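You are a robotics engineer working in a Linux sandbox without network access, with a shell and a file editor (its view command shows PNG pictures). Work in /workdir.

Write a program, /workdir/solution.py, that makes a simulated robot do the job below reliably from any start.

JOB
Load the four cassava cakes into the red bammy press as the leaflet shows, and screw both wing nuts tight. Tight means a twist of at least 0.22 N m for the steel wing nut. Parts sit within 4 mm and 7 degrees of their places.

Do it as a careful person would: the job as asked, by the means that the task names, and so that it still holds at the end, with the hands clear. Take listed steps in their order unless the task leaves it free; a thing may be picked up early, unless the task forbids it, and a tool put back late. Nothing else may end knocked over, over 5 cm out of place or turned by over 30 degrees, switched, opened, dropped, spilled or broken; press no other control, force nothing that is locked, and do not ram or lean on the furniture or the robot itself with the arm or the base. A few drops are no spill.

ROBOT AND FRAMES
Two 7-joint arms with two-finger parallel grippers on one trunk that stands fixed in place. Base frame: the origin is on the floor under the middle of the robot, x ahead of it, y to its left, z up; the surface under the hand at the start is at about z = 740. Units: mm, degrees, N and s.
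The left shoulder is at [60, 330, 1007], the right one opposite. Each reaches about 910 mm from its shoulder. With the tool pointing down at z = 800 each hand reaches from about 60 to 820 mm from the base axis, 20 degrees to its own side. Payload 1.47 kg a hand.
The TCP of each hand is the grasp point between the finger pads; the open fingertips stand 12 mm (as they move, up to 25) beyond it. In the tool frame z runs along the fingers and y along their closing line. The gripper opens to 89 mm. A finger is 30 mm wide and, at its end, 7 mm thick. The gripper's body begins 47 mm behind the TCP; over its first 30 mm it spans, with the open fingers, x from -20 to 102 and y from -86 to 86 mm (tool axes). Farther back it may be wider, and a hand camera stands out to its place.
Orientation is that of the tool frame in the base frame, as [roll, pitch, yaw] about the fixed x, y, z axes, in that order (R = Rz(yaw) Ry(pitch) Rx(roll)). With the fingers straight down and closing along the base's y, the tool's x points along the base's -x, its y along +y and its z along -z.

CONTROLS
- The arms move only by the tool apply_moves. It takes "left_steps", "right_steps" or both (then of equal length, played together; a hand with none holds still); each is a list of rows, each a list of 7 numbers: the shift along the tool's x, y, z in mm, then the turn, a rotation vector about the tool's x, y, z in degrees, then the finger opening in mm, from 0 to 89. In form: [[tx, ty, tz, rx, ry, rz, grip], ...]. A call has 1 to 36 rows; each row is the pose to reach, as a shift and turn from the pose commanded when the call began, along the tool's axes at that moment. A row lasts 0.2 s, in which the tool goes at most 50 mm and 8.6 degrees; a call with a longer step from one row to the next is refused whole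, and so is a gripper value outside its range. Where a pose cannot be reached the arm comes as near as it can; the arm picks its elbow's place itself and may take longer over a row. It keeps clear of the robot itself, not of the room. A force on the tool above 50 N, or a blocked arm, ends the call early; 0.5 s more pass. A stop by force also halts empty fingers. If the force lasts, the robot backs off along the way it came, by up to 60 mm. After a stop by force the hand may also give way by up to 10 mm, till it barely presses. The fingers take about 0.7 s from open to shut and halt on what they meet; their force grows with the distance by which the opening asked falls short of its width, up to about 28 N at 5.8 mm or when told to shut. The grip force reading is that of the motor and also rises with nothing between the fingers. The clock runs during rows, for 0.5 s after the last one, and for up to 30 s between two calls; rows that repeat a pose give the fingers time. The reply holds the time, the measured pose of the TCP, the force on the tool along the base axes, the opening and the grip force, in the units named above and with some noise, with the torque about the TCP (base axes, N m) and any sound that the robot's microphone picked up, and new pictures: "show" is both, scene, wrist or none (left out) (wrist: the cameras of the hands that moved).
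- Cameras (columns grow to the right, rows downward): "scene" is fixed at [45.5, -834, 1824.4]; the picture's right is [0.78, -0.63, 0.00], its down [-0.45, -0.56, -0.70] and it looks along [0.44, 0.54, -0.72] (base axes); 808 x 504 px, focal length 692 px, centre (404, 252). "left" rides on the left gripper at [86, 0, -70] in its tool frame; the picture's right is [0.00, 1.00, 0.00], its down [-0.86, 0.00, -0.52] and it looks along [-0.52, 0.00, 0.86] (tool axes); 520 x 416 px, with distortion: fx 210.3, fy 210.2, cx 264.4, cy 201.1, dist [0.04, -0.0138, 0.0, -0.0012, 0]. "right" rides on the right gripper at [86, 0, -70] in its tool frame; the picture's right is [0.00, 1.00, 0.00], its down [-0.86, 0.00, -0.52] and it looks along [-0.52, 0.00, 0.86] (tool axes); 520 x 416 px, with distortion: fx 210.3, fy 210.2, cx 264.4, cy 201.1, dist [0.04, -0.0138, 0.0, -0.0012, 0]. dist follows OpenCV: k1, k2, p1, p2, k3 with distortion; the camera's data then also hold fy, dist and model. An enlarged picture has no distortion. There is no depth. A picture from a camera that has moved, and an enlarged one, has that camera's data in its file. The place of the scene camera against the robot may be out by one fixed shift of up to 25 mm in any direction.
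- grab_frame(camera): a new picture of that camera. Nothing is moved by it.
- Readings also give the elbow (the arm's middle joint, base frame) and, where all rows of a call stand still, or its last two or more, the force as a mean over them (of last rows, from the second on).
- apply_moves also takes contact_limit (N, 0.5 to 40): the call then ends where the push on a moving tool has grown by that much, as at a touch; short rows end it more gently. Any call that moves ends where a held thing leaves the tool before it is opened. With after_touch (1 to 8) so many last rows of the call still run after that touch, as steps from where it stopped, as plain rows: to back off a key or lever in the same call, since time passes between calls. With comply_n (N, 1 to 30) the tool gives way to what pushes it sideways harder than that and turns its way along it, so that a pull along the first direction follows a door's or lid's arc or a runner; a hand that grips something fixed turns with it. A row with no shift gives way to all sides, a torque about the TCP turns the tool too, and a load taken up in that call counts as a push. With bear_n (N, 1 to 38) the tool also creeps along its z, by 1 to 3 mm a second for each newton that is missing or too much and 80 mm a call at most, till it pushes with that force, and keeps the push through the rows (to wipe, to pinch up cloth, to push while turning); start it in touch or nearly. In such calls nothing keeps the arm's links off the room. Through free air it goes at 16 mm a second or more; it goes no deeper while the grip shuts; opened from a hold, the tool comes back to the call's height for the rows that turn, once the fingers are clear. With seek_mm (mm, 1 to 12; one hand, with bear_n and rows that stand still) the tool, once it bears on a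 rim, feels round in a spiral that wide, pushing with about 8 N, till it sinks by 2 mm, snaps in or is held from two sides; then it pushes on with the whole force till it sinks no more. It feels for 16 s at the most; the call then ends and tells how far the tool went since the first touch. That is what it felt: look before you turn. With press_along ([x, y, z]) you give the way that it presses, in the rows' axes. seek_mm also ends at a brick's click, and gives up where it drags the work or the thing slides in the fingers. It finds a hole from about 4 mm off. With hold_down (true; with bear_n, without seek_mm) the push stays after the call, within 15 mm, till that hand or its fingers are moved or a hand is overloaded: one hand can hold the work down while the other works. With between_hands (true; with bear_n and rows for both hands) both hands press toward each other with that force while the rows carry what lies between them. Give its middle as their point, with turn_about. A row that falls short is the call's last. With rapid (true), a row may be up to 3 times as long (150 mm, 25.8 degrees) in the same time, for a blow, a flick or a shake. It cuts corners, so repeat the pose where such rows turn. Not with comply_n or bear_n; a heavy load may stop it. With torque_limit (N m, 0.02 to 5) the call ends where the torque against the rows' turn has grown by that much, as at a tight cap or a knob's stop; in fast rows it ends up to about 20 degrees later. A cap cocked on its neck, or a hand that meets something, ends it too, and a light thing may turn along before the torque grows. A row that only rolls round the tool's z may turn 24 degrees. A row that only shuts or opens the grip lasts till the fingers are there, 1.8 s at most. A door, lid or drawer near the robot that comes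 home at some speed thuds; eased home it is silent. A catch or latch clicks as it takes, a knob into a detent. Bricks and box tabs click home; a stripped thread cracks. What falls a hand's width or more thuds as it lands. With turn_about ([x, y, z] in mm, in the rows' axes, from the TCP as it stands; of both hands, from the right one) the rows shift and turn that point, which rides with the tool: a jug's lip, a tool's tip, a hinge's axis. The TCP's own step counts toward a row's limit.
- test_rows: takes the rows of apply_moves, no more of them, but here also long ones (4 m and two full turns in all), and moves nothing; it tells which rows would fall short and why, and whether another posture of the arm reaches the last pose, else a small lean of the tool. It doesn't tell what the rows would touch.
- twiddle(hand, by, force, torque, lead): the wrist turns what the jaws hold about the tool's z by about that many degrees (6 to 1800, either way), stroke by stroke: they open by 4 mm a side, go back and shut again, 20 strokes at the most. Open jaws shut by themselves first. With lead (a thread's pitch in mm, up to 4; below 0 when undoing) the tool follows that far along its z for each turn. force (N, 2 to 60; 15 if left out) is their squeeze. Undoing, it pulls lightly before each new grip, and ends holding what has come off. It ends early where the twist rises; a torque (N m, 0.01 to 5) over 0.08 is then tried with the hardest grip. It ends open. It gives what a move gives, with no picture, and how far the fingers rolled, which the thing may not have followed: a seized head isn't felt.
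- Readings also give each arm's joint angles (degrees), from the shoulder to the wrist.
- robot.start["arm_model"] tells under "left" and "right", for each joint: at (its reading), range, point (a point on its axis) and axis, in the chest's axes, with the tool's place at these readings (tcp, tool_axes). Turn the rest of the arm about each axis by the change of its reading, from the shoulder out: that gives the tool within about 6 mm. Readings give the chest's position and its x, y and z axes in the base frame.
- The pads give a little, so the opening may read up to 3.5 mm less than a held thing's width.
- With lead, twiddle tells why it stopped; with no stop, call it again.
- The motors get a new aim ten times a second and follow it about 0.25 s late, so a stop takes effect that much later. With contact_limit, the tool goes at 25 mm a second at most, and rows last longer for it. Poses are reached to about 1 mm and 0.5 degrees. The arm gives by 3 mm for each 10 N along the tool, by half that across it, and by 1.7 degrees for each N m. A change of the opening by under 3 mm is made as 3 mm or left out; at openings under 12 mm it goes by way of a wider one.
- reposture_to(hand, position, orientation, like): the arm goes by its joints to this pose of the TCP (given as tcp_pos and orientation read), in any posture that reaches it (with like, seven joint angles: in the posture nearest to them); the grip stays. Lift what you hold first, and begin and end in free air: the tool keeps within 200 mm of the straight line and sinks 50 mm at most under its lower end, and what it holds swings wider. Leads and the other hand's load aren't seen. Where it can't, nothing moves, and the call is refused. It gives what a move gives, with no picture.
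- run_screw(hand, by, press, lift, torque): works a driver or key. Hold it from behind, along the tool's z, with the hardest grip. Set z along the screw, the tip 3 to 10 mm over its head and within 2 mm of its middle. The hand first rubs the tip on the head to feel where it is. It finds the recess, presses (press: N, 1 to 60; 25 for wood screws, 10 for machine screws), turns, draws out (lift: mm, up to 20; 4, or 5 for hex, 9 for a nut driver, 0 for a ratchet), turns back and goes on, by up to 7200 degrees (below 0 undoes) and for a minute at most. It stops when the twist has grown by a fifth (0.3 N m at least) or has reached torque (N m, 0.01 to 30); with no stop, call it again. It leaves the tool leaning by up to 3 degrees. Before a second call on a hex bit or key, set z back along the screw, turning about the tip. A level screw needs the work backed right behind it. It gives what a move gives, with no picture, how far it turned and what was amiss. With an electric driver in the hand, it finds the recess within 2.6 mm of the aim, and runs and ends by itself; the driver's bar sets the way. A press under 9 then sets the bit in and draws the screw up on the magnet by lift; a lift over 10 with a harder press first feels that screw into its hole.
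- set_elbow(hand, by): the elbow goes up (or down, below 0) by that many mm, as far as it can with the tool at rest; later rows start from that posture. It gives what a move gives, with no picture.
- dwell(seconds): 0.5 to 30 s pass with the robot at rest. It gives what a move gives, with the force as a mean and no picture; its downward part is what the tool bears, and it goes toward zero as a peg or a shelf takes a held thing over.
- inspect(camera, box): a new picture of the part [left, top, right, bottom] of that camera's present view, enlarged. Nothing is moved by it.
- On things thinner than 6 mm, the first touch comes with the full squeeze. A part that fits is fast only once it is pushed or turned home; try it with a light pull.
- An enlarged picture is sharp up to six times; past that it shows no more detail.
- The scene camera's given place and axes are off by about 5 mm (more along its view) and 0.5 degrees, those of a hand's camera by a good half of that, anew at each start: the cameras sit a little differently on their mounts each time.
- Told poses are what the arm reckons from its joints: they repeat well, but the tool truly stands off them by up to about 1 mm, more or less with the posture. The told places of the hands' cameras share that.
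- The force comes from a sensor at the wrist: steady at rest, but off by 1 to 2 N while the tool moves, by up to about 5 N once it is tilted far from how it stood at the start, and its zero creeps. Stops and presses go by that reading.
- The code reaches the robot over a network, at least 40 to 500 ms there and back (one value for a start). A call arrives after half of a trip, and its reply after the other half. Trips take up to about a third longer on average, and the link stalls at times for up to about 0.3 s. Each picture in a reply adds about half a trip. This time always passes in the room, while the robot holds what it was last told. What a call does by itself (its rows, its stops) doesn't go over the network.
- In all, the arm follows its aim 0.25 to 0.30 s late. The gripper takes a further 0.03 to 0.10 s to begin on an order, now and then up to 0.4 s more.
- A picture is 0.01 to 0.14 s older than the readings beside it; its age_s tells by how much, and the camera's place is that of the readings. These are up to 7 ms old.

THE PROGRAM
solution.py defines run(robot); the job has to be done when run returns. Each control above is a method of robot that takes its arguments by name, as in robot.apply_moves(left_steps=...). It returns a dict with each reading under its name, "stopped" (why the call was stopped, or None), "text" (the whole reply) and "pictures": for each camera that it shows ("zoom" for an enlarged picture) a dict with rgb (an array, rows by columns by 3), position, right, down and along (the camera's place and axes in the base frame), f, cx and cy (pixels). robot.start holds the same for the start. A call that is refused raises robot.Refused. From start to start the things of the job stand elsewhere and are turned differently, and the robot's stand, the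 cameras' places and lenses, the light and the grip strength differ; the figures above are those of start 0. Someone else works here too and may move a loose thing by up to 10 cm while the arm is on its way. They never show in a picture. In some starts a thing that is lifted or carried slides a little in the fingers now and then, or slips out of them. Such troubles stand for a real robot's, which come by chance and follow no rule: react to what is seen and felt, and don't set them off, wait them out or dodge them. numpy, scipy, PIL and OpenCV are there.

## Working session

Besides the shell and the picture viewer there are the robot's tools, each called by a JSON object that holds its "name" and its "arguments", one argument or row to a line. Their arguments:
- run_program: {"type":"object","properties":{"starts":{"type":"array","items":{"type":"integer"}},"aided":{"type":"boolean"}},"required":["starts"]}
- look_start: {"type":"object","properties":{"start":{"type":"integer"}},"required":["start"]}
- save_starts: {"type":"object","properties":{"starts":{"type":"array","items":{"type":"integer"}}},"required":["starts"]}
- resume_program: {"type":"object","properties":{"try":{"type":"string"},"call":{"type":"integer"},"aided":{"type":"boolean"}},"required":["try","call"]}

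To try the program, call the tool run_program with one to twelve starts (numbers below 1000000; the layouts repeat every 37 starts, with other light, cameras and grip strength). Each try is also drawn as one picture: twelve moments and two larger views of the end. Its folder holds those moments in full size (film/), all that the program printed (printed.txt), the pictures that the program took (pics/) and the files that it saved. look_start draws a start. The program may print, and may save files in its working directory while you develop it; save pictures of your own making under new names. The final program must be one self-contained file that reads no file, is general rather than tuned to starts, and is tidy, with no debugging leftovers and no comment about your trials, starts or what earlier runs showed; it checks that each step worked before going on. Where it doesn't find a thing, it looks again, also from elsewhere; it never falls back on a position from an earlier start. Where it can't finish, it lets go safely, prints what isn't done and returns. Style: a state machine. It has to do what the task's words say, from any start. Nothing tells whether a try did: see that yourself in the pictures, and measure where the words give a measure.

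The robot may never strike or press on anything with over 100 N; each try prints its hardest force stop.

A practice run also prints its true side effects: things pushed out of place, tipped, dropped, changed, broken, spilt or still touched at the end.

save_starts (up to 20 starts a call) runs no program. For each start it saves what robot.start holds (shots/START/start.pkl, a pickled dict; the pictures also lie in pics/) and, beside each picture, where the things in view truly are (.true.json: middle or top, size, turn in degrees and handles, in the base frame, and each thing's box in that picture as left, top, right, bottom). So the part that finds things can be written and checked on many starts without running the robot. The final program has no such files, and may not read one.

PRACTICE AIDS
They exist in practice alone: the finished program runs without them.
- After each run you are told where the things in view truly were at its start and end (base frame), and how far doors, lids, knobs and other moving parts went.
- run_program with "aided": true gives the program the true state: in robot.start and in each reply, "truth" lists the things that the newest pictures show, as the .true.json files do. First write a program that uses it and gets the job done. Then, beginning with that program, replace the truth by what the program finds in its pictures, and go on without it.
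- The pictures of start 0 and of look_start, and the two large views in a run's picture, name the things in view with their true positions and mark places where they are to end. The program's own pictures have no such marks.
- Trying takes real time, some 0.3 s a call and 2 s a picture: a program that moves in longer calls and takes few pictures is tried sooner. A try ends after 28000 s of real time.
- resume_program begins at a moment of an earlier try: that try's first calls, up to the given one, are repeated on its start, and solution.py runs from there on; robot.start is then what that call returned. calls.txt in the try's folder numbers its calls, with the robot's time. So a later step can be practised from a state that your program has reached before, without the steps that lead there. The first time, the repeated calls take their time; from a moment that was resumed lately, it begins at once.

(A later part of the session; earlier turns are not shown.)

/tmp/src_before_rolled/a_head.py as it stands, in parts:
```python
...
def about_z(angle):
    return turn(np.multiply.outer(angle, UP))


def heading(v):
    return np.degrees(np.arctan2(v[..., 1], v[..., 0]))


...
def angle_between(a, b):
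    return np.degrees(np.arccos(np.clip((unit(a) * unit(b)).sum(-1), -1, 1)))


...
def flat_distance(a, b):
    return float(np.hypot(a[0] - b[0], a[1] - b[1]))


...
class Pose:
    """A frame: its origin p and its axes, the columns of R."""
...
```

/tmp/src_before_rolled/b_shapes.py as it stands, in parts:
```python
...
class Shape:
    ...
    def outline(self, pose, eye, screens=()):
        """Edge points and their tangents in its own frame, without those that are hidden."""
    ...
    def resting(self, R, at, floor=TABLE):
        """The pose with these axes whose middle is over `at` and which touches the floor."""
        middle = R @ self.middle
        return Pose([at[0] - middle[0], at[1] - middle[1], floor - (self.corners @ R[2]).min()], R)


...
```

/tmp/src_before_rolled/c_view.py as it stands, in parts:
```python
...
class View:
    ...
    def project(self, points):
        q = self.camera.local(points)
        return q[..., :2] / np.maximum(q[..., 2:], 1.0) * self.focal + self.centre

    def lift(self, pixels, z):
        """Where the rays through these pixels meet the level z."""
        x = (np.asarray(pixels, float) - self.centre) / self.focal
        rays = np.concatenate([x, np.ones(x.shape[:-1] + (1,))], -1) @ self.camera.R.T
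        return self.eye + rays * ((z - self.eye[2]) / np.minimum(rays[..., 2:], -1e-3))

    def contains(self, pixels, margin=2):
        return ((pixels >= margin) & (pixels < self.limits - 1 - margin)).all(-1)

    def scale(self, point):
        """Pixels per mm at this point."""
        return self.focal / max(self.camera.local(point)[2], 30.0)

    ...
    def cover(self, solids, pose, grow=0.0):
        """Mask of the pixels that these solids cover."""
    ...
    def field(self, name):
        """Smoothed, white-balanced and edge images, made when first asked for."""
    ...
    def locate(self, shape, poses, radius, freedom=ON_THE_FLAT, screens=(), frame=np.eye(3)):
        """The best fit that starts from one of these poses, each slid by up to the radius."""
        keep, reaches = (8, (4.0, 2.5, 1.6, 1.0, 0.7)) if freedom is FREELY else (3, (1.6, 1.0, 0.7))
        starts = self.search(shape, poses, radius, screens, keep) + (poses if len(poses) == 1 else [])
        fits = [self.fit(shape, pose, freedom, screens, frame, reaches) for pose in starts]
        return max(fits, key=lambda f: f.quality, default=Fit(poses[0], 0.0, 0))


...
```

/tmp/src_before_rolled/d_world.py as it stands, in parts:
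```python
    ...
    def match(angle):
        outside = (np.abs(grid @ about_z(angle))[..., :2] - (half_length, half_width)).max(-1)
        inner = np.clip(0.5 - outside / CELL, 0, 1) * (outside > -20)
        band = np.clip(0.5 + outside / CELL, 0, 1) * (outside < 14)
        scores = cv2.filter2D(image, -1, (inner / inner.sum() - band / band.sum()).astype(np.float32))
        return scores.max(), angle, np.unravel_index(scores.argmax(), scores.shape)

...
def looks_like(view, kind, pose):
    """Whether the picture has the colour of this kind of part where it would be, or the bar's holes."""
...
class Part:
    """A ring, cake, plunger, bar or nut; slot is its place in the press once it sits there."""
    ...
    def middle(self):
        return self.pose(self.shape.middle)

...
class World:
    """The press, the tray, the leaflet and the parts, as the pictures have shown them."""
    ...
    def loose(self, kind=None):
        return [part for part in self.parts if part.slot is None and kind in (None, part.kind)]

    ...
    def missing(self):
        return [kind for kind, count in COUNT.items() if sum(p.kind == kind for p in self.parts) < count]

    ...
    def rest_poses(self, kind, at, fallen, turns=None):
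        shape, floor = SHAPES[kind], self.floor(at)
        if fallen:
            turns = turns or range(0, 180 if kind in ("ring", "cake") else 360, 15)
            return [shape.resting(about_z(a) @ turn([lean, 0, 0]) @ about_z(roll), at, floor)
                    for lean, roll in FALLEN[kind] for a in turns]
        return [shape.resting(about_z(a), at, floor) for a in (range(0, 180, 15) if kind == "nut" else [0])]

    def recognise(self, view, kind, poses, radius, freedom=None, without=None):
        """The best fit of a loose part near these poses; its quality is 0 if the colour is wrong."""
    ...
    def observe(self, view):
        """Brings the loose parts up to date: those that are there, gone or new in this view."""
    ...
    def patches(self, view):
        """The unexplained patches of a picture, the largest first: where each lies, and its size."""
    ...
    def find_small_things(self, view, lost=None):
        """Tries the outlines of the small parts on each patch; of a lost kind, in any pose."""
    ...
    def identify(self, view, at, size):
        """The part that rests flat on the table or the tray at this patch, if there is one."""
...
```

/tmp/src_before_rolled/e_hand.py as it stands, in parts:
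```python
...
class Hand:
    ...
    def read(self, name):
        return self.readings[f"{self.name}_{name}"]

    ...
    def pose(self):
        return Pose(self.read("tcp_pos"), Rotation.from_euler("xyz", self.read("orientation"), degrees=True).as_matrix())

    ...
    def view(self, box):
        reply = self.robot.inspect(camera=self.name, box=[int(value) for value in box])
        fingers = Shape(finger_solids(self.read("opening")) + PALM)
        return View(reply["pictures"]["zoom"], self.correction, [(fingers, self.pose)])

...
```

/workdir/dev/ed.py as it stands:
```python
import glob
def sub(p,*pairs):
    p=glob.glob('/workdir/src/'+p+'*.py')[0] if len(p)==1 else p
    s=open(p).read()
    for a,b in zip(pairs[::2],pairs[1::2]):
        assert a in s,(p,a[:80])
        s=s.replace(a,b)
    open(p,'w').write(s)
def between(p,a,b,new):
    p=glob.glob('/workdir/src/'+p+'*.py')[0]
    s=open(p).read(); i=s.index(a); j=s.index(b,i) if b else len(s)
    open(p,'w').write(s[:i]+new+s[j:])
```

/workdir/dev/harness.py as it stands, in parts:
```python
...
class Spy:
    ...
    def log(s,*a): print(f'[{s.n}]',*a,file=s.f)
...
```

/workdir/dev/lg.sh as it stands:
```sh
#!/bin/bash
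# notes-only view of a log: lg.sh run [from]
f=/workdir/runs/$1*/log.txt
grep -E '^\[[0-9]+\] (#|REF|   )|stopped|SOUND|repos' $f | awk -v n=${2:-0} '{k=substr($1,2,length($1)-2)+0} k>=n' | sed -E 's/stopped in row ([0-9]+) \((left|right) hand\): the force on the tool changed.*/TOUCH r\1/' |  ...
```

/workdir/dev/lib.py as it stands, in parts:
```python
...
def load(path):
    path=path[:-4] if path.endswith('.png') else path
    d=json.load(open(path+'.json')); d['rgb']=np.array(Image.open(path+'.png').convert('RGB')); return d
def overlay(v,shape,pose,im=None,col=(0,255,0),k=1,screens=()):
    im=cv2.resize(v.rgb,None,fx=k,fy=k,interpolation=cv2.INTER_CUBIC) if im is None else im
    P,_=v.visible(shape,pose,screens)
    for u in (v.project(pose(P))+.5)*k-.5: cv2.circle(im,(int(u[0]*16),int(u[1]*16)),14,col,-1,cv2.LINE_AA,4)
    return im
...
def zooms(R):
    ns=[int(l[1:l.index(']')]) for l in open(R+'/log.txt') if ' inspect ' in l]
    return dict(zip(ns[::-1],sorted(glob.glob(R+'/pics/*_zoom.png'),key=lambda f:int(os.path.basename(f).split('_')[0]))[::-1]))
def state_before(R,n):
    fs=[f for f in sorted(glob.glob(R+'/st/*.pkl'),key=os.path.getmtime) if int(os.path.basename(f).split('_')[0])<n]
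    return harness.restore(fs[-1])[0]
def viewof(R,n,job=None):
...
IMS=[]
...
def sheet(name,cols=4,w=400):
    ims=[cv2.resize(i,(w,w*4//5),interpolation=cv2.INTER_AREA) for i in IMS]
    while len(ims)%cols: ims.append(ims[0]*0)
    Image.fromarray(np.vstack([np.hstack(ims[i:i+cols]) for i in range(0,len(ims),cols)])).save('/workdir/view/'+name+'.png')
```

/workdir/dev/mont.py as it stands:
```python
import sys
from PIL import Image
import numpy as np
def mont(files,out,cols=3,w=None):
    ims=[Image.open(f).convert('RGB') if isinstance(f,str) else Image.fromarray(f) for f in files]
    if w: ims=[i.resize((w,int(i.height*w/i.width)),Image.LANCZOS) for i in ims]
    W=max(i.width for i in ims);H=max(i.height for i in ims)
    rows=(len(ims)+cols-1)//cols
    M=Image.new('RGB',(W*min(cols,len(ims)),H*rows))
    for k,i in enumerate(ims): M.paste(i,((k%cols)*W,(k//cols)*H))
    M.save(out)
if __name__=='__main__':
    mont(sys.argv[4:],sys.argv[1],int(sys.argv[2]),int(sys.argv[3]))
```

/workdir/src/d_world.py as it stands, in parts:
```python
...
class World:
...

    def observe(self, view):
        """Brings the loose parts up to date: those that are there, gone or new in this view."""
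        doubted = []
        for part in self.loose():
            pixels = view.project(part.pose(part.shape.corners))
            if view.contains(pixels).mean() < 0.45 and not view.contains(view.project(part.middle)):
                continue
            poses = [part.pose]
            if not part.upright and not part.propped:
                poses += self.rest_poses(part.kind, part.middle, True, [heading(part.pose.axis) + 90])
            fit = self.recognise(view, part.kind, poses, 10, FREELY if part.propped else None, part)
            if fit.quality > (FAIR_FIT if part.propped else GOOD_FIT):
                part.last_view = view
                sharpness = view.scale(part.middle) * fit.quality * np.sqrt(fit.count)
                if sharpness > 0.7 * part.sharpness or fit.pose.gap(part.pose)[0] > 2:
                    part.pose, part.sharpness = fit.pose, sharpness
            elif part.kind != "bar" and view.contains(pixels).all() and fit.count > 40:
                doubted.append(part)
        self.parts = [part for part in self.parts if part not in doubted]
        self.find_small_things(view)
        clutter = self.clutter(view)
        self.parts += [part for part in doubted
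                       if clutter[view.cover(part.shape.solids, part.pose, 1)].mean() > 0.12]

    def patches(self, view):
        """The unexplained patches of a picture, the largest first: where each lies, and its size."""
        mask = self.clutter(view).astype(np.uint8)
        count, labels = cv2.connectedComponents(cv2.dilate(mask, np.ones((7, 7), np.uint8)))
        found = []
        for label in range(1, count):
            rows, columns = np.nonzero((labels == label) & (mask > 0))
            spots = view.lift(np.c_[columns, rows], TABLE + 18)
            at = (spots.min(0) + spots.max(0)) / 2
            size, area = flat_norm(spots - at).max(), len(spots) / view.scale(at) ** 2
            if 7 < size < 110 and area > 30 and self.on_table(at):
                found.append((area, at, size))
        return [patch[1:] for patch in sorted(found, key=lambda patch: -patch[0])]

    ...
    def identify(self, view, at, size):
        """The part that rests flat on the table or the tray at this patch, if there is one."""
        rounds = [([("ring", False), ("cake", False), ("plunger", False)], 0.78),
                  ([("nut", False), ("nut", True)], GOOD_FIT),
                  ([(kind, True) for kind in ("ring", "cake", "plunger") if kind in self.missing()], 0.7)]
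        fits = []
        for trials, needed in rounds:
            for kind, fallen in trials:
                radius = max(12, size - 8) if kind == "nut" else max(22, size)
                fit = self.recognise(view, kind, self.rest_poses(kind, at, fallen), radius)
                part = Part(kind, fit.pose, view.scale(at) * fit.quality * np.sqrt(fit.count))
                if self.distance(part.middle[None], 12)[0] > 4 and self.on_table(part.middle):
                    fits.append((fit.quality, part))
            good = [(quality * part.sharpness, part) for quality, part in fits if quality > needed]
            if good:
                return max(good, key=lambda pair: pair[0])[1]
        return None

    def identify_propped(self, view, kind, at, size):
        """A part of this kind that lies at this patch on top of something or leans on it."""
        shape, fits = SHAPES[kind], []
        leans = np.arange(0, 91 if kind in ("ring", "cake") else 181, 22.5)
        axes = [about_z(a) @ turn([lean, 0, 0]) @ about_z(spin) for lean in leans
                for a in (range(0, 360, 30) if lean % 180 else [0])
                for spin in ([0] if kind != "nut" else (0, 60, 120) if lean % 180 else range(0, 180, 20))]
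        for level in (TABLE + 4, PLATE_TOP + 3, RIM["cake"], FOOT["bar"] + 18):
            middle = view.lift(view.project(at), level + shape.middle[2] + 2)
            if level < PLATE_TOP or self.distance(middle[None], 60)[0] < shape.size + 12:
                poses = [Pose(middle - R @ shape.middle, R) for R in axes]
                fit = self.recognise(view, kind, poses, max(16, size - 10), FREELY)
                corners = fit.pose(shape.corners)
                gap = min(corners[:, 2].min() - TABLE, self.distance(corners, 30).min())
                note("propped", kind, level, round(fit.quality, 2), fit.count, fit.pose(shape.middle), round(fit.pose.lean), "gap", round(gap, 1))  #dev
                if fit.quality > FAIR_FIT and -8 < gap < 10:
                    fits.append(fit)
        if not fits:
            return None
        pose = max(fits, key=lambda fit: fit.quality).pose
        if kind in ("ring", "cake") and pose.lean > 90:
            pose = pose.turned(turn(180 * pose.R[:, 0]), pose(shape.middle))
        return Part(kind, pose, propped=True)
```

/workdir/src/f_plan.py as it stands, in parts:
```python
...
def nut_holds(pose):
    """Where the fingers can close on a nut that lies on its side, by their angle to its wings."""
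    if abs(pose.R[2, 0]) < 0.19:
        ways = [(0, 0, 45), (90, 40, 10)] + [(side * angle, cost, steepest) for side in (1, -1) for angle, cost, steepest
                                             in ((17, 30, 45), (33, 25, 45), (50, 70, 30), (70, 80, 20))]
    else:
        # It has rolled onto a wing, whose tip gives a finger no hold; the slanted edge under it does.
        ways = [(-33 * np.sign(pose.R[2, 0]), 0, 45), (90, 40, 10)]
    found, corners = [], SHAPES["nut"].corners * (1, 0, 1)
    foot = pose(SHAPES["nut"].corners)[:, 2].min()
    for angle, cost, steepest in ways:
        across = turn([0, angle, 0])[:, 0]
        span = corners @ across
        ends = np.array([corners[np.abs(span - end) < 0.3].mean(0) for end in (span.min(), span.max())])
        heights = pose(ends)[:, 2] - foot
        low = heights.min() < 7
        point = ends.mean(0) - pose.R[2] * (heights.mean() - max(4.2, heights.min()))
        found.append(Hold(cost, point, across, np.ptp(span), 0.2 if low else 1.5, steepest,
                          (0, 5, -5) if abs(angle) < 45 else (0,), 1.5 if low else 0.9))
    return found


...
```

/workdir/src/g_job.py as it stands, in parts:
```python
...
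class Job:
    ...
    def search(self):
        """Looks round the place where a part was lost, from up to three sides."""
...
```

```bash
cd /workdir; for d in runs/025_*; do echo "== $d"; grep -E '# (TRIAL|TROUBLE|no stand|new goal)' $d/log.txt | cut -c1-110; done; dev/lg.sh 025_start86 120 | tail -5;  dev/lg.sh 025_start49 380 | tail -6; dev/lg.sh 025_start81 225 | tail -6
```

```text
== runs/025_start44
[60] # TRIAL (16, 5, 10) (91, -20) tilt 10 rest 29 drop 11.0 -> 0 misses 0
[61] # TROUBLE the right arm fell 5 mm and 1 degrees short
[94] # TRIAL (8, 9, 10) (122, 1) tilt 30 rest 34 drop 8.0 -> 0 misses 0
[101] # TROUBLE stopped in row 5 (left hand): the held thing left the tool; the commanded pose is now the meas
[106] # TRIAL (8, 9, 10) (87, 18) tilt 10 rest 31 drop 4.4 -> 89 misses 0
[117] # TROUBLE stopped in row 19 (left hand): the held thing left the tool; the commanded pose is now the mea
[128] # TRIAL (16, 5, 5) (87, -17) tilt 5 rest 28 drop 5.5 -> [] misses 0
[156] # TROUBLE the fingers missed the nut
[160] # TRIAL (8, 5, 5) (88, -22) tilt 5 rest 35 drop 2.3 -> 90 misses 1
[167] # TROUBLE the fingers missed the nut
[171] # TRIAL (8, 5, 10) (90, 20) tilt 10 rest 33 drop 8.0 -> 0 misses 1
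[200] # TRIAL (16, 5, 10) (122, -1) tilt 30 rest 34 drop 8.0 -> 0 misses 0
[220] # TROUBLE the fingers missed the nut
[224] # TRIAL (16, 5, 10) (90, 20) tilt 10 rest 27 drop 11.0 -> 0 misses 1
[244] # TROUBLE the fingers missed the nut
[248] # TRIAL (8, 9, 10) (91, 20) tilt 10 rest 34 drop 4.3 -> 123 misses 1
[261] # TRIAL (16, 5, 5) (123, 1) tilt 30 rest 35 drop 8.0 -> 0 misses 0
[288] # TRIAL (16, 5, 5) (123, 0) tilt 30 rest 35 drop 7.9 -> 0 misses 0
[318] # TRIAL (16, 5, 5) (123, 1) tilt 30 rest 35 drop 8.0 -> 0 misses 0
[325] # TROUBLE stopped in row 6 (left hand): the held thing left the tool; the commanded pose is now the meas
[345] # TRIAL (16, 5, 5) (85, -22) tilt 5 rest 25 drop 5.9 -> 90 misses 0
[352] # TROUBLE stopped in row 14 (left hand): the held thing left the tool; the commanded pose is now the mea
[356] # TRIAL (8, 5, 5) (90, 20) tilt 5 rest 37 drop 2.1 -> 91 misses 1
[363] # TROUBLE the fingers missed the nut
[367] # TRIAL (8, 5, 10) (91, 20) tilt 10 rest 34 drop 8.0 -> 91 misses 1
[381] # TRIAL (16, 5, 10) (91, 19) tilt 10 rest 28 drop 11.0 -> 0 misses 0
[411] # TRIAL (8, 9, 10) (94, -20) tilt 10 rest 37 drop 4.5 -> 91 misses 0
[423] # TRIAL (16, 5, 5) (91, 19) tilt 5 rest 31 drop 5.2 -> 0 misses 0
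== runs/025_start49
[60] # TRIAL (8, 5, 10) (91, -20) tilt 10 rest 35 drop 8.0 -> 0 misses 0
[237] # TROUBLE stopped in row 11 (left hand): the held thing left the tool; the commanded pose is now the mea
[254] # TRIAL (16, 5, 10) (90, -19) tilt 10 rest 27 drop 11.1 -> 0 misses 0
[285] # TRIAL (8, 9, 10) (92, 17) tilt 10 rest 35 drop 4.2 -> 88 misses 0
[304] # TRIAL (16, 5, 5) (88, -21) tilt 5 rest 29 drop 5.4 -> 0 misses 0
[325] # TRIAL (8, 5, 5) (85, -18) tilt 5 rest 32 drop 2.6 -> 91 misses 0
[333] # TROUBLE stopped in row 5 (left hand): the held thing left the tool; the commanded pose is now the meas
[339] # TRIAL (8, 5, 10) (90, -19) tilt 10 rest 34 drop 8.0 -> 87 misses 1
[357] # TRIAL (16, 5, 10) (87, 20) tilt 10 rest 24 drop 11.4 -> 0 misses 0
[398] # TROUBLE the fingers missed the nut
[402] # no stand-up
== runs/025_start81
[61] # TRIAL (8, 9, 10) (90, -20) tilt 10 rest 33 drop 4.3 -> 0 misses 0
[91] # TRIAL (16, 5, 5) (123, 3) tilt 30 rest 35 drop 8.0 -> 0 misses 0
[130] # TRIAL (16, 5, 5) (93, -20) tilt 5 rest 33 drop 5.3 -> 0 misses 0
[146] # TRIAL (8, 5, 5) (57, 48) tilt 5 rest 2 drop 8.5 -> 90 misses 0
[152] # TRIAL (8, 5, 10) (90, -18) tilt 10 rest 33 drop 8.0 -> 84 misses 0
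[152] # no stand-up
[191] # TRIAL (8, 9, 10) (88, 19) tilt 10 rest 32 drop 4.4 -> 0 misses 0
[228] # TRIAL (16, 5, 5) (121, 2) tilt 30 rest 34 drop 8.0 -> 0 misses 0
[243] # no stand-up
== runs/025_start86
[39] # TROUBLE the fingers missed the nut
[45] # no stand-up
[50] # TROUBLE the fingers missed the nut
[66] # TRIAL (8, 5, 10) (93, 21) tilt 10 rest 36 drop 8.1 -> 0 misses 0
[92] # TRIAL (16, 5, 10) (94, -20) tilt 10 rest 31 drop 11.1 -> 123 misses 0
[106] # TRIAL (8, 9, 10) (123, -1) tilt 30 rest 35 drop 8.0 -> 0 misses 0
[130] # TROUBLE the fingers missed the nut
[136] # TRIAL (8, 9, 10) (95, -20) tilt 10 rest 38 drop 4.3 -> 21 misses 1
[134] # propped nut 744.0 0.67 135 [352.11 -63.86 745.61] 23 gap -8.4
[134] # missing ['ring', 'plunger', 'nut']
[136] # propped nut 744.0 0.56 140 [350.65 -65.78 745.91] 21 gap -8.0
[136] # missing ['ring', 'plunger']
[136] # TRIAL (8, 9, 10) (95, -20) tilt 10 rest 38 drop 4.3 -> 21 misses 1
[393] # propped nut 763.0 0.66 101 [570.39   8.13 768.83] 43 gap 13.4
[393] # missing ['cake']
[395] # pick shift [0.03 0.24 0.  ] [-0. -0. -0.] gap 12.0
[398] # TROUBLE the fingers missed the nut
[402] # missing ['cake']
[402] # no stand-up
[228] # missing ['cake']
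[228] # TRIAL (16, 5, 5) (121, 2) tilt 30 rest 34 drop 8.0 -> 0 misses 0
[231] # pick shift [-1.6  -0.67  0.  ] [ 0. -0. -0.] gap 12.0
[238] # held 0.83 133 [0.01 1.28 0.39] lean 90.9
[240] # set down: left 0.6
[243] # no stand-up
```

```bash
cd /workdir && cat > /tmp/t3.py <<'E'
import re,glob,sys
for R in sorted(glob.glob('/workdir/runs/'+sys.argv[1]+'*')):
    L=open(R+'/log.txt').read().splitlines()
    T={int(l.split()[0]):eval(l.split(' ',1)[1]) for l in open(R+'/truth.txt')}
    def nuts(k,p): 
        c=[(c,y,t) for a,c,y,t in T[k] if a=='nut']
        return min(c,key=lambda q:abs(q[0][0]-p[0])+abs(q[0][1]-p[1])) if c else None
    for i,l in enumerate(L):
        if 'TROUBLE' in l and ('missed' in l or 'left the' in l):
            j=max(k for k in range(i) if "'contact_limit': 6" in L[k])
            n=int(L[j][1:L[j].index(']')]); m=re.search(r't\d+ (\[.*?\]) (\[.*?\]) F (\[.*?\]) op (\S+) (\S+) (\S+)',L[j]); m2=re.search(r't\d+ (\[.*?\]) (\[.*?\]) F (\[.*?\]) op (\S+) (\S+) (\S+)',L[j+1])
            p=eval(m[1]); k0=max(k for k in T if k<n); k1=min([k for k in T if k>n] or [k0])
            print(R[-2:],n,'miss' if 'missed' in l else 'left'+re.search(r'row (\d+)',l)[1],'tcp',m[1],m[2],'w',float(m[4])-14,'->',m2[1][-7:],m2[3],m2[5],m2[6],'|',nuts(k0,p),nuts(k1,p))
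E
python /tmp/t3.py 025
```

```text
44 99 left5 tcp [475.3, 139.0, 772.5] [-179.8, 37.8, -120.2] w 39.5 ->  772.5] [0.1, 0.3, 0.4] 40.0 24.6 | ([479.0, 147.0, 751.0], 150.0, 0) ([479.0, 146.0, 751.0], 150.0, 0)
44 115 left19 tcp [475.0, 137.4, 773.0] [-179.6, 37.9, -119.6] w 39.5 ->  773.0] [0.1, 0.1, 0.5] 40.0 21.7 | ([479.0, 146.0, 751.0], 150.0, 0) ([433.0, 123.0, 748.0], 104.0, 90)
44 155 miss tcp [426.8, 118.8, 765.5] [-179.9, 4.8, -131.8] w 36.9 ->  766.0] [-0.6, 0.2, 1.9] 28.0 0.1 | ([433.0, 123.0, 748.0], 104.0, 90) ([433.0, 143.0, 748.0], 83.0, 90)
44 166 miss tcp [429.2, 142.0, 766.7] [179.9, 10.0, 138.8] w 36.9 ->  767.7] [1.6, -0.3, 2.8] 27.6 0.2 | ([433.0, 143.0, 748.0], 83.0, 90) ([447.0, 129.0, 751.0], 126.0, 0)
44 219 miss tcp [448.9, 127.5, 767.2] [180.0, 9.9, 55.2] w 36.9 ->  767.1] [0.1, -0.1, -0.3] 27.6 0.2 | ([448.0, 123.0, 748.0], 180.0, 90) ([427.0, 106.0, 751.0], -38.0, 0)
44 243 miss tcp [429.1, 91.8, 767.5] [-179.9, 10.0, -3.7] w 36.9 ->  767.6] [0.1, 0.6, 0.3] 27.6 0.0 | ([422.0, 89.0, 748.0], -59.0, 90) ([428.0, 103.0, 748.0], -69.0, 122)
44 323 left6 tcp [428.2, 97.5, 773.5] [179.8, 38.0, 58.8] w 39.5 ->  773.7] [0.8, 0.1, -0.3] 40.0 25.1 | ([422.0, 88.0, 751.0], 149.0, 0) ([423.0, 88.0, 751.0], 149.0, 0)
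44 350 left14 tcp [409.1, 75.4, 766.2] [-179.8, 4.8, -125.1] w 36.9 ->  766.4] [0.3, 0.7, -0.2] 36.4 27.0 | ([411.0, 84.0, 748.0], 0.0, 90) ([412.0, 115.0, 748.0], 84.0, 90)
44 362 miss tcp [409.6, 114.6, 766.7] [-179.8, 9.9, 140.4] w 36.9 ->  767.5] [1.0, 0.7, 0.9] 28.0 0.2 | ([412.0, 115.0, 748.0], 84.0, 90) ([413.0, 100.0, 748.0], 119.0, 90)
49 235 left11 tcp [351.4, -61.8, 768.4] [179.7, 0.1, 153.1] w 39.5 ->  769.0] [0.5, -0.4, 0.4] 39.7 21.8 | ([352.0, -62.0, 751.0], -117.0, 0) ([382.0, -188.0, 748.0], -155.0, 90)
49 331 left5 tcp [353.0, -70.9, 767.3] [-179.9, 10.2, -58.9] w 36.9 ->  767.2] [1.0, -0.2, 0.1] 36.8 22.3 | ([355.0, -67.0, 748.0], 177.0, 90) ([339.0, -74.0, 748.0], 171.0, 90)
49 397 miss tcp [352.5, -153.0, 767.9] [179.9, 0.2, 148.8] w 39.5 ->  767.9] [0.7, -0.3, 0.0] 30.7 0.0 | ([353.0, -153.0, 751.0], -121.0, 0) ([352.0, -249.0, 751.0], -138.0, 0)
86 38 miss tcp [720.9, -8.2, 769.7] [-180.0, -20.0, -25.9] w 39.5 ->  769.7] [0.2, 0.3, 0.1] 30.8 0.2 | ([717.0, -4.0, 749.0], 65.0, 90) ([741.0, -70.0, 748.0], 65.0, 90)
86 49 miss tcp [745.9, -73.3, 766.7] [-179.8, -10.2, 9.6] w 36.9 ->  767.1] [0.1, 0.3, 0.2] 28.0 0.0 | ([741.0, -70.0, 748.0], 65.0, 90) ([730.0, -81.0, 748.0], 32.0, 90)
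86 129 miss tcp [358.3, -77.5, 766.6] [-179.7, 10.2, -56.1] w 36.9 ->  767.1] [-0.4, 0.5, 1.7] 27.6 0.0 | ([357.0, -69.0, 748.0], 0.0, 90) ([354.0, -65.0, 751.0], -59.0, 0)
```

```bash
cd /workdir
grep -E '# (missing|propped|pick shift .*False)' runs/025_start86/log.txt runs/025_start49/log.txt runs/025_start81/log.txt runs/025_start44/log.txt | cut -c10-125 | grep -v propped | awk '{k=$0; sub(/.*# /,"",k); if(k!=p) print; p=k}' | head -40
cat > /tmp/t4.py <<'E'
exec(open('/workdir/dev/lib.py').read())
R='runs/025_start86'
for n in (132,134,136):
    Z=zooms(R); print(n,n in Z)
    if n in Z: IMS.append(load(Z[n])['rgb'])
R='runs/025_start81'; Z=zooms(R)
for n in sorted(Z)[-3:]: IMS.append(load(Z[n])['rgb'])
sheet('a',3,500)
E
python /tmp/t4.py; grep -E '^\[(12[6-9]|13[0-6])\]' runs/025_start86/log.txt | cut -c1-150
```

```text
start86/log.txt:[33] # missing [] b[ 465 -235]0 r[463 172]0 r[441  60]0 r[626  38]0 r[667 143]0 p[ 675 -152]0 p[664 
start86/log.txt:[43] # missing []
start86/log.txt:[134] # missing ['ring', 'plunger', 'nut']
start86/log.txt:[136] # missing ['ring', 'plunger']
start49/log.txt:[35] # missing [] b[ 466 -232]0 p[ 677 -151]0 r[626  41]0 r[441  62]0 r[463 174]0 r[667 145]0 p[665 
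start49/log.txt:[241] # missing []
start49/log.txt:[258] # pick shift [0 0 0] False
start49/log.txt:[281] # missing ['cake', 'nut']
start49/log.txt:[323] # missing ['cake']
start49/log.txt:[337] # missing ['cake', 'nut']
start49/log.txt:[339] # missing ['cake']
start49/log.txt:[353] # missing ['cake', 'nut']
start49/log.txt:[393] # missing ['cake']
start81/log.txt:[34] # missing [] b[ 385 -256]0 p[ 728 -159]0 r[646 111]0 r[507 -16]0 r[578  52]0 r[735   7]0 p[ 671
start81/log.txt:[108] # missing ['cake', 'nut']
start81/log.txt:[130] # missing ['cake']
start81/log.txt:[146] # pick shift [0 0 0] False
start81/log.txt:[150] # missing ['cake', 'nut']
start81/log.txt:[152] # missing ['cake']
start81/log.txt:[168] # missing ['cake', 'nut']
start81/log.txt:[228] # missing ['cake']
start44/log.txt:[34] # missing [] b[ 386 -255]0 p[ 728 -158]0 r[577  54]0 r[506 -15]0 r[644 115]0 p[ 670 -101]0 n[51
start44/log.txt:[81] # pick shift [0 0 0] False
start44/log.txt:[110] # missing ['cake', 'plunger']
start44/log.txt:[122] # pick shift [0 0 0] False
start44/log.txt:[124] # missing ['cake', 'plunger', 'nut']
start44/log.txt:[149] # missing [] r[506 -14]0 r[645 114]0 p[670 -98]0 c[ 473 -536]0 p[ 686 -229]0 c[ 491 -615]0 r[7
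start44/log.txt:[160] # missing []
start44/log.txt:[329] # missing ['cake']
start44/log.txt:[345] # pick shift [0 0 0] False
start44/log.txt:[356] # missing ['cake']
132 False
134 True
136 True
[126] r apply 22  t329 [359.0, -77.3, 836.7] [179.7, 10.0, -55.2] F [-0.3, 0.1, 0.0] op 50.9 50.8 0.1 q [14, -2, 22, 143, 17, 40, 78] 
[127] r inspect [113, 69, 403, 301]
[127] # pick shift [-1.07 -0.33  0.  ] [-4. -1. -1.] gap 12.0
[128] r apply 3  t331 [358.2, -77.4, 807.8] [179.8, 10.0, -55.6] F [-0.3, 0.0, 0.2] op 50.9 50.8 0.0 q [15, 2, 22, 145, 17, 34, 78] 
[129] r apply 11 {'contact_limit': 6} t334 [358.3, -77.5, 766.6] [-179.7, 10.2, -56.1] F [-0.2, 0.1, 0.1] op 50.9 50.8 0.0 q [15, 10, 22, 146, 16, 25,
[130] r apply 3  t335 [358.2, -77.4, 767.1] [-179.7, 10.2, -56.1] F [-0.4, 0.5, 1.7] op 27.9 27.6 0.0 q [15, 9, 22, 146, 16, 26, 78] stopped in row 3 
[130] # TROUBLE the fingers missed the nut
[131] r apply 1  t336 [358.0, -77.5, 767.1] [-179.8, 10.2, -56.1] F [-0.4, 0.2, 0.0] op 39.9 39.6 0.1 q [15, 9, 22, 146, 16, 26, 78] 
[132] r apply 8  t338 [357.8, -77.4, 837.1] [-179.7, 10.2, -56.1] F [-0.4, 0.2, -0.2] op 39.9 39.6 0.1 q [15, -3, 22, 144, 18, 39, 78] 
[133] r apply 4  t340 [354.7, -64.7, 895.9] [-179.8, 0.0, -58.9] F [-0.6, 0.1, 0.1] op 89.0 88.4 0.0 q [16, -10, 26, 139, 6, 50, 97] 
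[134] r inspect [118, 47, 408, 279]
[134] # propped nut 744.0 0.67 135 [352.11 -63.86 745.61] 23 gap -8.4
[134] # missing ['ring', 'plunger', 'nut']
[135] r apply 12  t345 [384.5, -68.8, 988.6] [179.7, 0.2, 1.2] F [-0.6, 0.4, -0.1] op 89.0 88.4 0.1 q [19, -11, 18, 125, 4, 66, 35] 
[136] r inspect [107, 38, 417, 286]
[136] # propped nut 744.0 0.56 140 [350.65 -65.78 745.91] 21 gap -8.0
[136] # missing ['ring', 'plunger']
[136] # TRIAL (8, 9, 10) (95, -20) tilt 10 rest 38 drop 4.3 -> 21 misses 1
```

View /workdir/view/a.png

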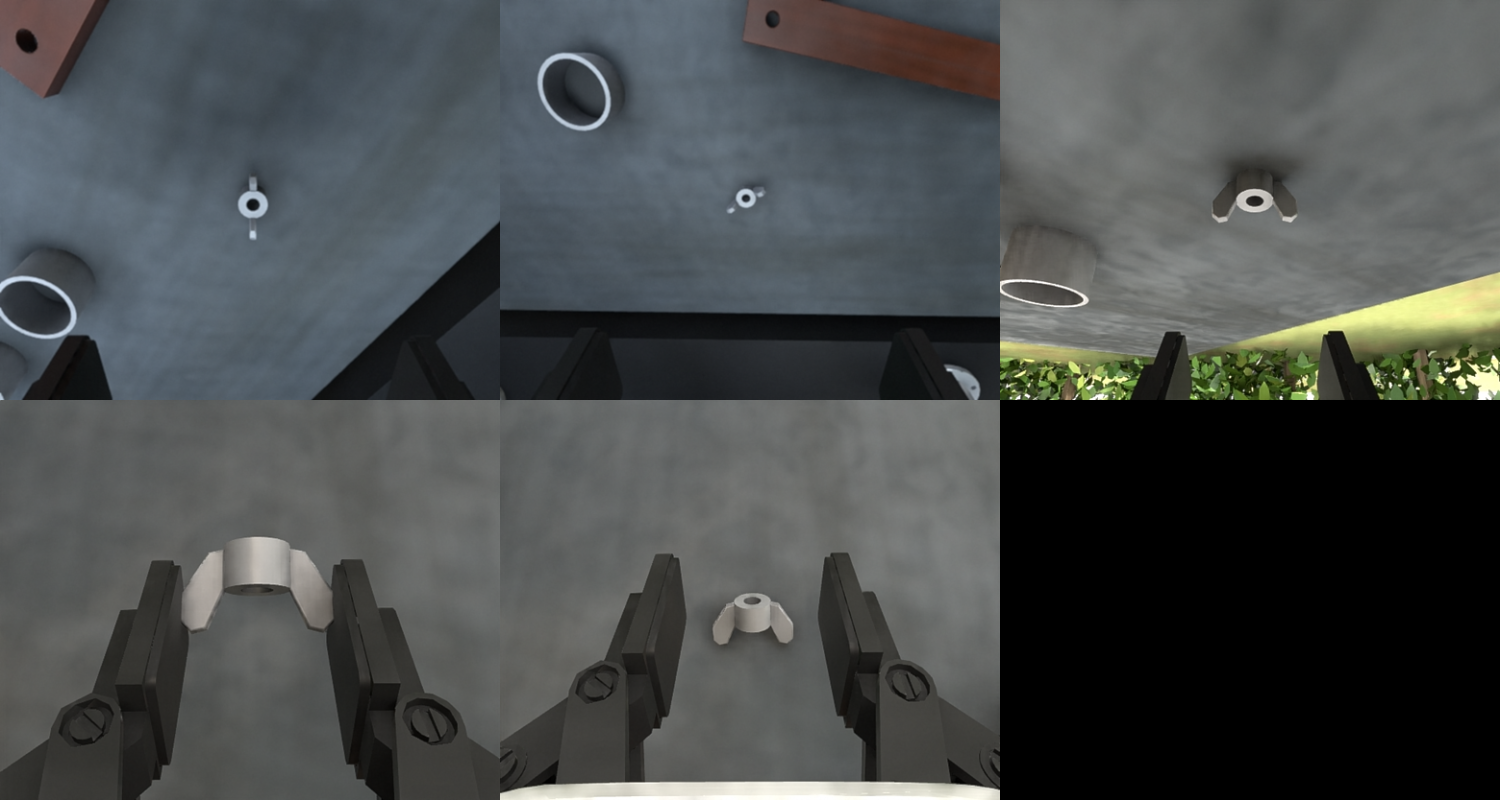

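```bash
cd /workdir && cat > /tmp/t4.py <<'E'
exec(open('/workdir/dev/lib.py').read())
R='runs/025_start86'
for n in (134,136):
    job=state_before(R,n); v=viewof(R,n,job); w=job.world; w.parts=[p for p in w.parts if not(p.kind=='nut' and p.middle[0]<400)]
    print(n,[(a.round(),round(s)) for a,s in w.patches(v)],v.field('floor'))
    at=np.array([354,-65,758.])
    for fallen in(False,True):
        f=v.locate(SHAPES['nut'],w.rest_poses('nut',at,fallen),12,ON_THE_FLAT); print(f.quality,f.count,f.pose.p,f.pose.lean,looks_like(v,'nut',f.pose))
        im=overlay(v,SHAPES['nut'],f.pose,k=4); c=(v.project(at)*4).astype(int); IMS.append(im[c[1]-240:c[1]+240,c[0]-300:c[0]+300])
sheet('a',4,380)
# which parts get dropped
for R in sorted(glob.glob('runs/025*')):
    prev=None; Z=sorted(zooms(R))
    for f in sorted(glob.glob(R+'/st/*.pkl'),key=os.path.getmtime): pass
    print(R,len(glob.glob(R+'/st/*')))
E
python /tmp/t4.py
```

```text
Traceback (most recent call last):
  File "/tmp/t4.py", line 4, in <module>
    job=state_before(R,n); v=viewof(R,n,job); w=job.world; w.parts=[p for p in w.parts if not(p.kind=='nut' and p.middle[0]<400)]
  File "<string>", line 22, in state_before
IndexError: list index out of range
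```

```bash
cd /workdir && cat >> dev/lib.py <<'E'
def job_from_log(R,n):
    """a stand-in job (no st/ files): corrections and press from the log, parts from truth.txt"""
    import re,types
    w=World(); hands=[]
    for l in open(R+'/log.txt'):
        m=re.match(r'\[\d+\] # calibrated (\w+) \w+ \[(.*?)\] \[(.*?)\]',l)
        if m: hands.append(types.SimpleNamespace(name=m[1],correction=np.array(m[2].split(),float))); p=np.array(m[3].split(),float)
    w.fixtures['press']=Pose(p,about_z(90.)); w.fixtures['leaflet']=Pose(p+(203,0,0),about_z(-90.))
    T={int(l.split()[0]):eval(l.split(' ',1)[1]) for l in open(R+'/truth.txt')}
    for k in sorted(T):
        if k>n: break
        for a,c,y,t in T[k]:
            if a=='tray': w.fixtures['tray']=Pose([c[0],c[1],740],about_z(y))
            elif a in COUNT and a!='nut' and all(flat_distance(q.middle,c)>5 for q in w.parts): w.parts.append(Part(a,SHAPES[a].resting(about_z(y if a=='bar' else 0.),c,744 if a=='cake' else 740),9))
    return types.SimpleNamespace(world=w,hands=hands)
E
cat > /tmp/t4.py <<'E'
exec(open('/workdir/dev/lib.py').read())
R='runs/025_start86'
for n in (134,136):
    job=job_from_log(R,n); v=viewof(R,n,job); w=job.world
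    print(n,[(a.round(),round(s)) for a,s in w.patches(v)],v.field('floor'))
    at=np.array([354,-65,758.])
    for fallen in(False,True):
        f=v.locate(SHAPES['nut'],w.rest_poses('nut',at,fallen),12,ON_THE_FLAT); print(f.quality,f.count,f.pose.p,f.pose.lean,looks_like(v,'nut',f.pose))
        im=overlay(v,SHAPES['nut'],f.pose,k=4); c=(v.project(at)*4).astype(int); IMS.append(im[c[1]-240:c[1]+240,c[0]-300:c[0]+300])
    print(w.identify(v,*w.patches(v)[0]))
sheet('a',4,380)
for R in sorted(glob.glob('runs/025*'))[1:]:
    for n in sorted(zooms(R))[18:]:
        job=job_from_log(R,n); v=viewof(R,n,job); w=job.world; before=list(w.parts)
        if v.scale(v.lift(v.centre,750))>3.5: continue
        w.find_small_things=lambda *a:None
        w.observe(v)
        for p in before:
            if p not in w.parts:
                f=w.recognise(v,p.kind,[p.pose],10,None,p); print(R,n,p.kind,p.middle,round(f.quality,2),f.count,v.project(p.middle).round(),round(v.scale(p.middle),2),round(180-v.tool.lean)); IMS.append(overlay(v,p.shape,p.pose))
IMS[:]=IMS[4:12]; sheet('b',4,380)
E
python /tmp/t4.py
```

```text
134 [(array([353., -65., 758.]), 22)] 1.532515847682953
0.5246913580246914 162 [353.16 -65.9  740.  ] 0.00011499034752567934 True
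0.3055555555555556 144 [339.31 -82.45 749.  ] 90.00001663703303 True
None
136 [(array([355., -66., 758.]), 24), (array([458.,  36., 758.]), 19)] 1.8196634888648988
0.4930555555555556 144 [353.02 -65.85 740.  ] 0.00012901307999929113 True
0.35251798561151076 139 [354.02 -65.83 753.99] 122.00002877400146 True
None
runs/025_start49 261 ring [463. 174. 758.] 0.45 117 [331. 344.] 0.87 38
runs/025_start81 95 cake [ 472. -537.  755.] 0.35 77 [276. 380.] 0.43 38
runs/025_start81 95 cake [ 550. -520.  755.] 0.38 85 [311. 379.] 0.44 38
runs/025_start81 95 cake [ 568. -598.  755.] 0.41 107 [312. 383.] 0.4 38
runs/025_start86 36 plunger [664. -49. 760.] 0.0 76 [399. 277.] 2.28 20
runs/025_start86 96 plunger [664. -49. 760.] 0.0 42 [ 57. 370.] 0.97 30
runs/025_start86 96 ring [666. 145. 758.] 0.33 94 [201. 397.] 0.7 30
runs/025_start86 96 ring [626.  40. 758.] 0.0 52 [153. 378.] 0.87 30
runs/025_start86 110 ring [626.  40. 758.] 0.49 121 [202. 350.] 0.73 38
```

View /workdir/view/a.png

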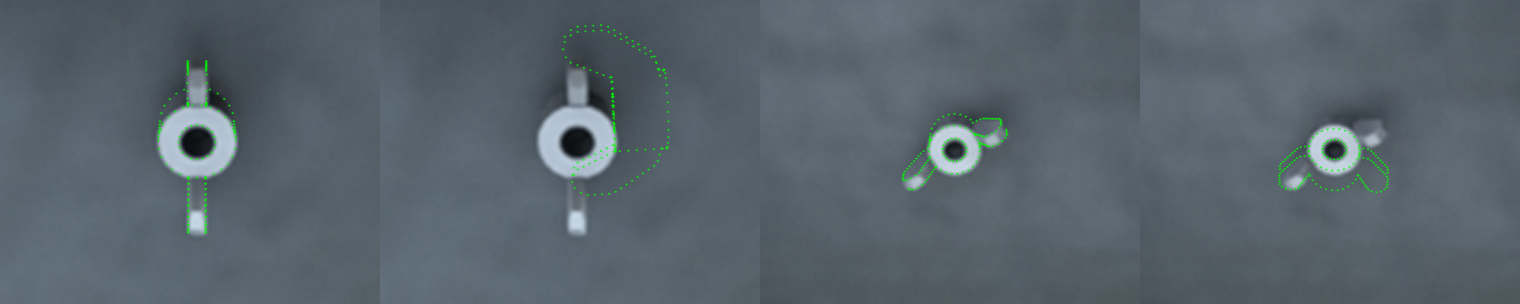

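View /workdir/view/b.png

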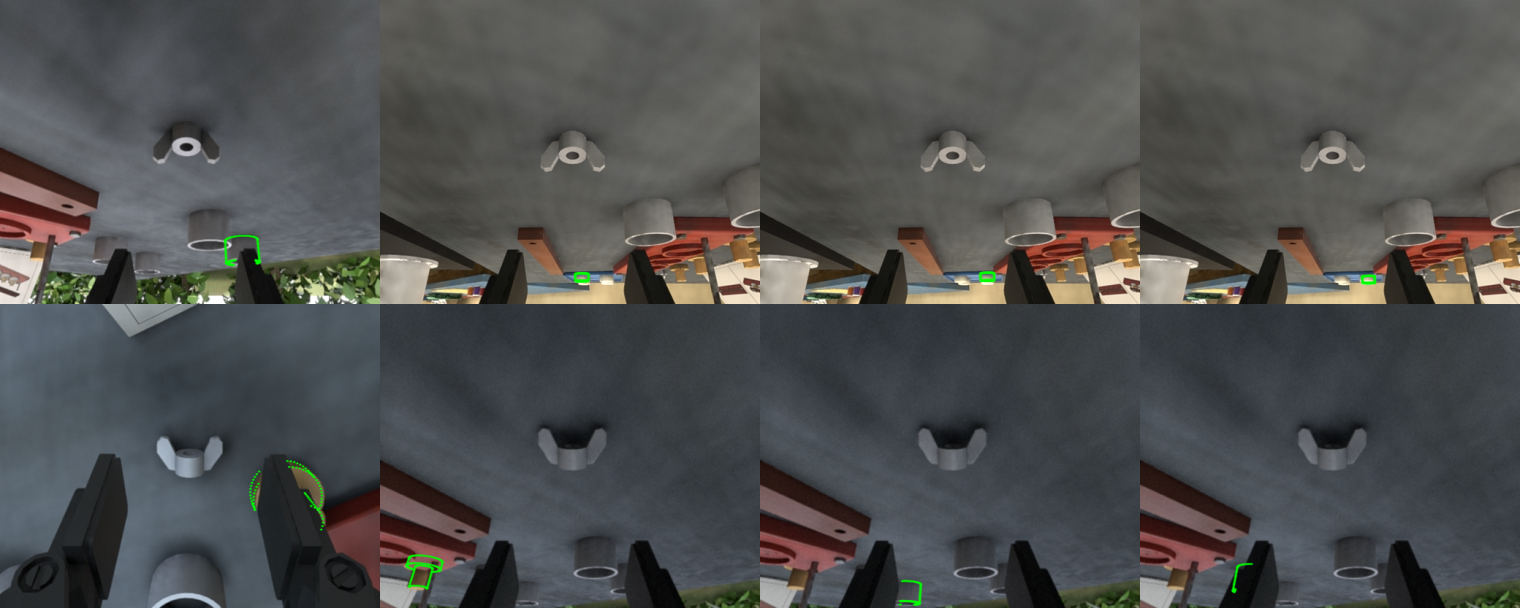

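```bash
cd /workdir && cat > /tmp/t5.py <<'E'
exec(open('/workdir/dev/lib.py').read())
import collections
rows=[]
for R in sys.argv[1:]:
    T={int(l.split()[0]):eval(l.split(' ',1)[1]) for l in open(R+'/truth.txt')}
    for n in sorted(zooms(R))[:70]:
        try: job=job_from_log(R,n); v=viewof(R,n,job)
        except Exception as e: continue
        w=job.world
        for a,c,y,t in T.get(n,[]):
            c=np.array(c)
            if a!='nut' or c[2]>753 or not v.contains(v.project(c),30) or v.scale(c)<.8 or v.scale(c)>3.8: continue
            res={}
            for name,poses in (('up',w.rest_poses('nut',c,False)),('ly',w.rest_poses('nut',c,True))):
                f=w.recognise(v,'nut',poses,8); res[name]=f
            good,bad=(res['up'],res['ly']) if t<20 else (res['ly'],res['up'])
            rows.append((good.quality,bad.quality,R[-6:],n,t,round(good.pose.lean),round(v.scale(c),1),round(float(angle_between(v.eye-c,UP))),good.count))
pickle.dump(rows,open('/tmp/rows_%s.pkl'%sys.argv[1][-2:],'wb'))
E
(python /tmp/t5.py runs/025_start44 runs/025_start81 runs/022_start50 & python /tmp/t5.py runs/025_start49 runs/025_start86 runs/022_start51; wait) 2>&1 | tail -3
python - <<'E'
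import pickle,numpy as np
r=pickle.load(open('/tmp/rows_44.pkl','rb'))+pickle.load(open('/tmp/rows_49.pkl','rb'))
print(len(r)); 
for up in (1,0):
    q=[x for x in r if (x[4]<20)==up]; print('up' if up else 'lying',len(q),np.percentile([x[0] for x in q],[0,5,10,25,50]).round(2),'false',np.percentile([x[1] for x in q],[50,90,100]).round(2))
for x in sorted(r)[:22]: print(round(x[0],2),round(x[1],2),*x[2:])
print([ (x[2:6],round(x[0],2)) for x in r if x[4]>20 and abs(x[4]-x[5])>12])
E
```

```text
201
up 89 [0.   0.53 0.58 0.65 0.76] false [0.41 0.46 0.61]
lying 112 [0.   0.6  0.63 0.67 0.72] false [0.28 0.34 0.44]
0.0 0.0 tart49 26 0 0 1.3 51 0
0.0 0.0 tart86 24 0 0 1.3 52 0
0.0 0.25 tart86 29 90 93 1.2 63 65
0.44 0.18 tart49 31 90 93 1.2 62 84
0.49 0.38 tart86 136 0 0 1.1 21 144
0.5 0.27 tart86 14 90 89 1.3 30 143
0.5 0.31 tart81 224 0 0 2.1 8 138
0.52 0.27 tart86 134 0 0 1.7 22 162
0.53 0.51 tart44 200 0 0 2.1 9 138
0.55 0.28 tart50 16 90 91 1.0 49 138
0.55 0.44 tart44 14 0 0 1.2 43 137
0.56 0.28 tart49 16 90 82 1.3 30 158
0.57 0.36 tart44 146 0 0 1.1 35 145
0.57 0.48 tart81 130 0 0 1.1 20 147
0.58 0.36 tart86 17 0 0 1.3 19 144
0.59 0.38 tart81 18 0 0 1.2 15 143
0.59 0.39 tart44 18 0 0 1.2 15 143
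0.6 0.3 tart51 6 90 89 1.2 32 142
0.6 0.34 tart81 110 90 83 1.1 21 141
0.6 0.23 tart81 143 90 90 2.1 7 144
0.61 0.41 tart81 21 0 0 1.0 36 147
0.61 0.37 tart86 66 0 0 2.1 8 141
[]
```

```bash
cd /workdir && python - <<'E'
import sys; sys.path.insert(0,'dev')
from ed import *
between('d','    def observe(self, view):','    def patches','''    def refit(self, view, part):
        """The fit of a known part in this view, also if it has rolled, tipped or settled since."""
        poses = [part.pose]
        if not part.upright and not part.propped:
            poses += self.rest_poses(part.kind, part.middle, True, [heading(part.pose.axis) + 90])
        fit = self.recognise(view, part.kind, poses, 10, FREELY if part.propped else None, part)
        for fallen in (False, True) if part.propped or (part.kind == "nut" and fit.quality < 0.7) else ():
            flat = self.recognise(view, part.kind, self.rest_poses(part.kind, part.middle, fallen), 10, None, part)
            if flat.quality > max(FAIR_FIT, fit.quality - 0.15 * part.propped):
                fit, part.propped = flat, False
        return fit

    def observe(self, view):
        """Brings the loose parts up to date: those that are there, gone or new in this view."""
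        doubted = []
        for part in self.loose():
            inside = view.contains(view.project(part.pose(part.shape.corners)))
            if (inside.mean() < 0.45 and not view.contains(view.project(part.middle))
                    or view.scale(part.middle) < 0.6 or angle_between(view.eye - part.middle, UP) > 72):
                continue
            fit = self.refit(view, part)
            if fit.quality > (FAIR_FIT if part.propped or part.kind == "nut" else GOOD_FIT):
                part.last_view = view
                sharpness = view.scale(part.middle) * fit.quality * np.sqrt(fit.count)
                if sharpness > 0.7 * part.sharpness or fit.pose.gap(part.pose)[0] > 2:
                    part.pose, part.sharpness = fit.pose, sharpness
            elif part.kind != "bar" and inside.all() and fit.count > 0.75 * len(part.shape.outline(fit.pose, view.eye)[0]):
                doubted.append(part)
        self.parts = [part for part in self.parts if part not in doubted]
        self.find_small_things(view)
        clutter = self.clutter(view)
        self.parts += [part for part in doubted
                       if clutter[view.cover(part.shape.solids, part.pose, 1)].mean() > 0.12]

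''')
sub('d','''([("nut", False), ("nut", True)], GOOD_FIT),''','''([("nut", False), ("nut", True)], FAIR_FIT if "nut" in self.missing() else GOOD_FIT),''',
'-8 < gap < 10','-5 < gap < 10')
sub('f','1.5 if low else 0.9','2.5 if low else 0.9')
E
cat dev/sets.py; ls /tmp/*.py | tr '\n' ' '
```

```text
exec(open('/workdir/dev/lib.py').read())
SETS=[f'/workdir/runs/008_start{s}' for s in (0,3)]+[f'/workdir/runs/010_start{s}' for s in (2,6,8,12,13,14,15,16,17,47)]
KIND={'press ring':'ring','cassava cake':'cake','wooden plunger':'plunger','press bar':'bar','steel wing nut':'nut','blue enamel tray':'tray','leaflet':'leaflet'}
def loadset(d):
    return [View(load(f)) for f in sorted(glob.glob(d+'/pics/*_zoom.png'))[:10]], pickle.load(open(d+'/truth.pkl','rb'))
def compare(w,truth):
    out=[];left=list(w.parts); errs=[]
    for t in truth:
        k=KIND.get(t['name']); c=np.array(t['centre'])
        if k is None: continue
        if k in('tray','leaflet'):
            p=w.fixtures.get(k)
            if p is None: out.append(f'NO {k}'); continue
            e=flat_distance(p(SHAPES[k].middle),c); da=wrap(4*(heading(p.R[:,0])-t['yaw']))/4
            if e>4 or abs(da)>1.5: out.append(f'{k} off {e:.1f} {da:.1f}')
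            continue
        m=[p for p in left if p.kind==k and flat_distance(p.middle,c)<10]
        if not m: out.append(f'MISS {k} {c[:2]} t{t["tilt"]}'); continue
        p=m[0]; left.remove(p); errs.append(flat_distance(p.middle,c))
        if abs(p.pose.lean-t['tilt'])>25: out.append(f'LEAN {k}')
        if k in('nut','bar'):
            da=wrap(2*(heading(p.pose.R[:,0])-t['yaw']))/2
            if abs(da)>(6 if k=='nut' else 1.2): out.append(f'{k} yaw {da:.1f}')
    out+=[f'FALSE {p.kind} {p.middle.round()} lean {p.pose.lean:.0f}' for p in left]
    return f'maxerr {max(errs or [0]):.1f} '+'; '.join(out)
def loadsurvey(d):
    vs,press,truth=pickle.load(open(d+'/survey.pkl','rb'))
    fingers=Shape(finger_solids(89)+PALM)
    return [View(p,c,[(fingers,Pose(tp,tR))]) for p,c,tp,tR in vs],Pose(*press),truth
/tmp/e.py /tmp/t1.py /tmp/t2.py /tmp/t3.py /tmp/t4.py /tmp/t5.py 
```

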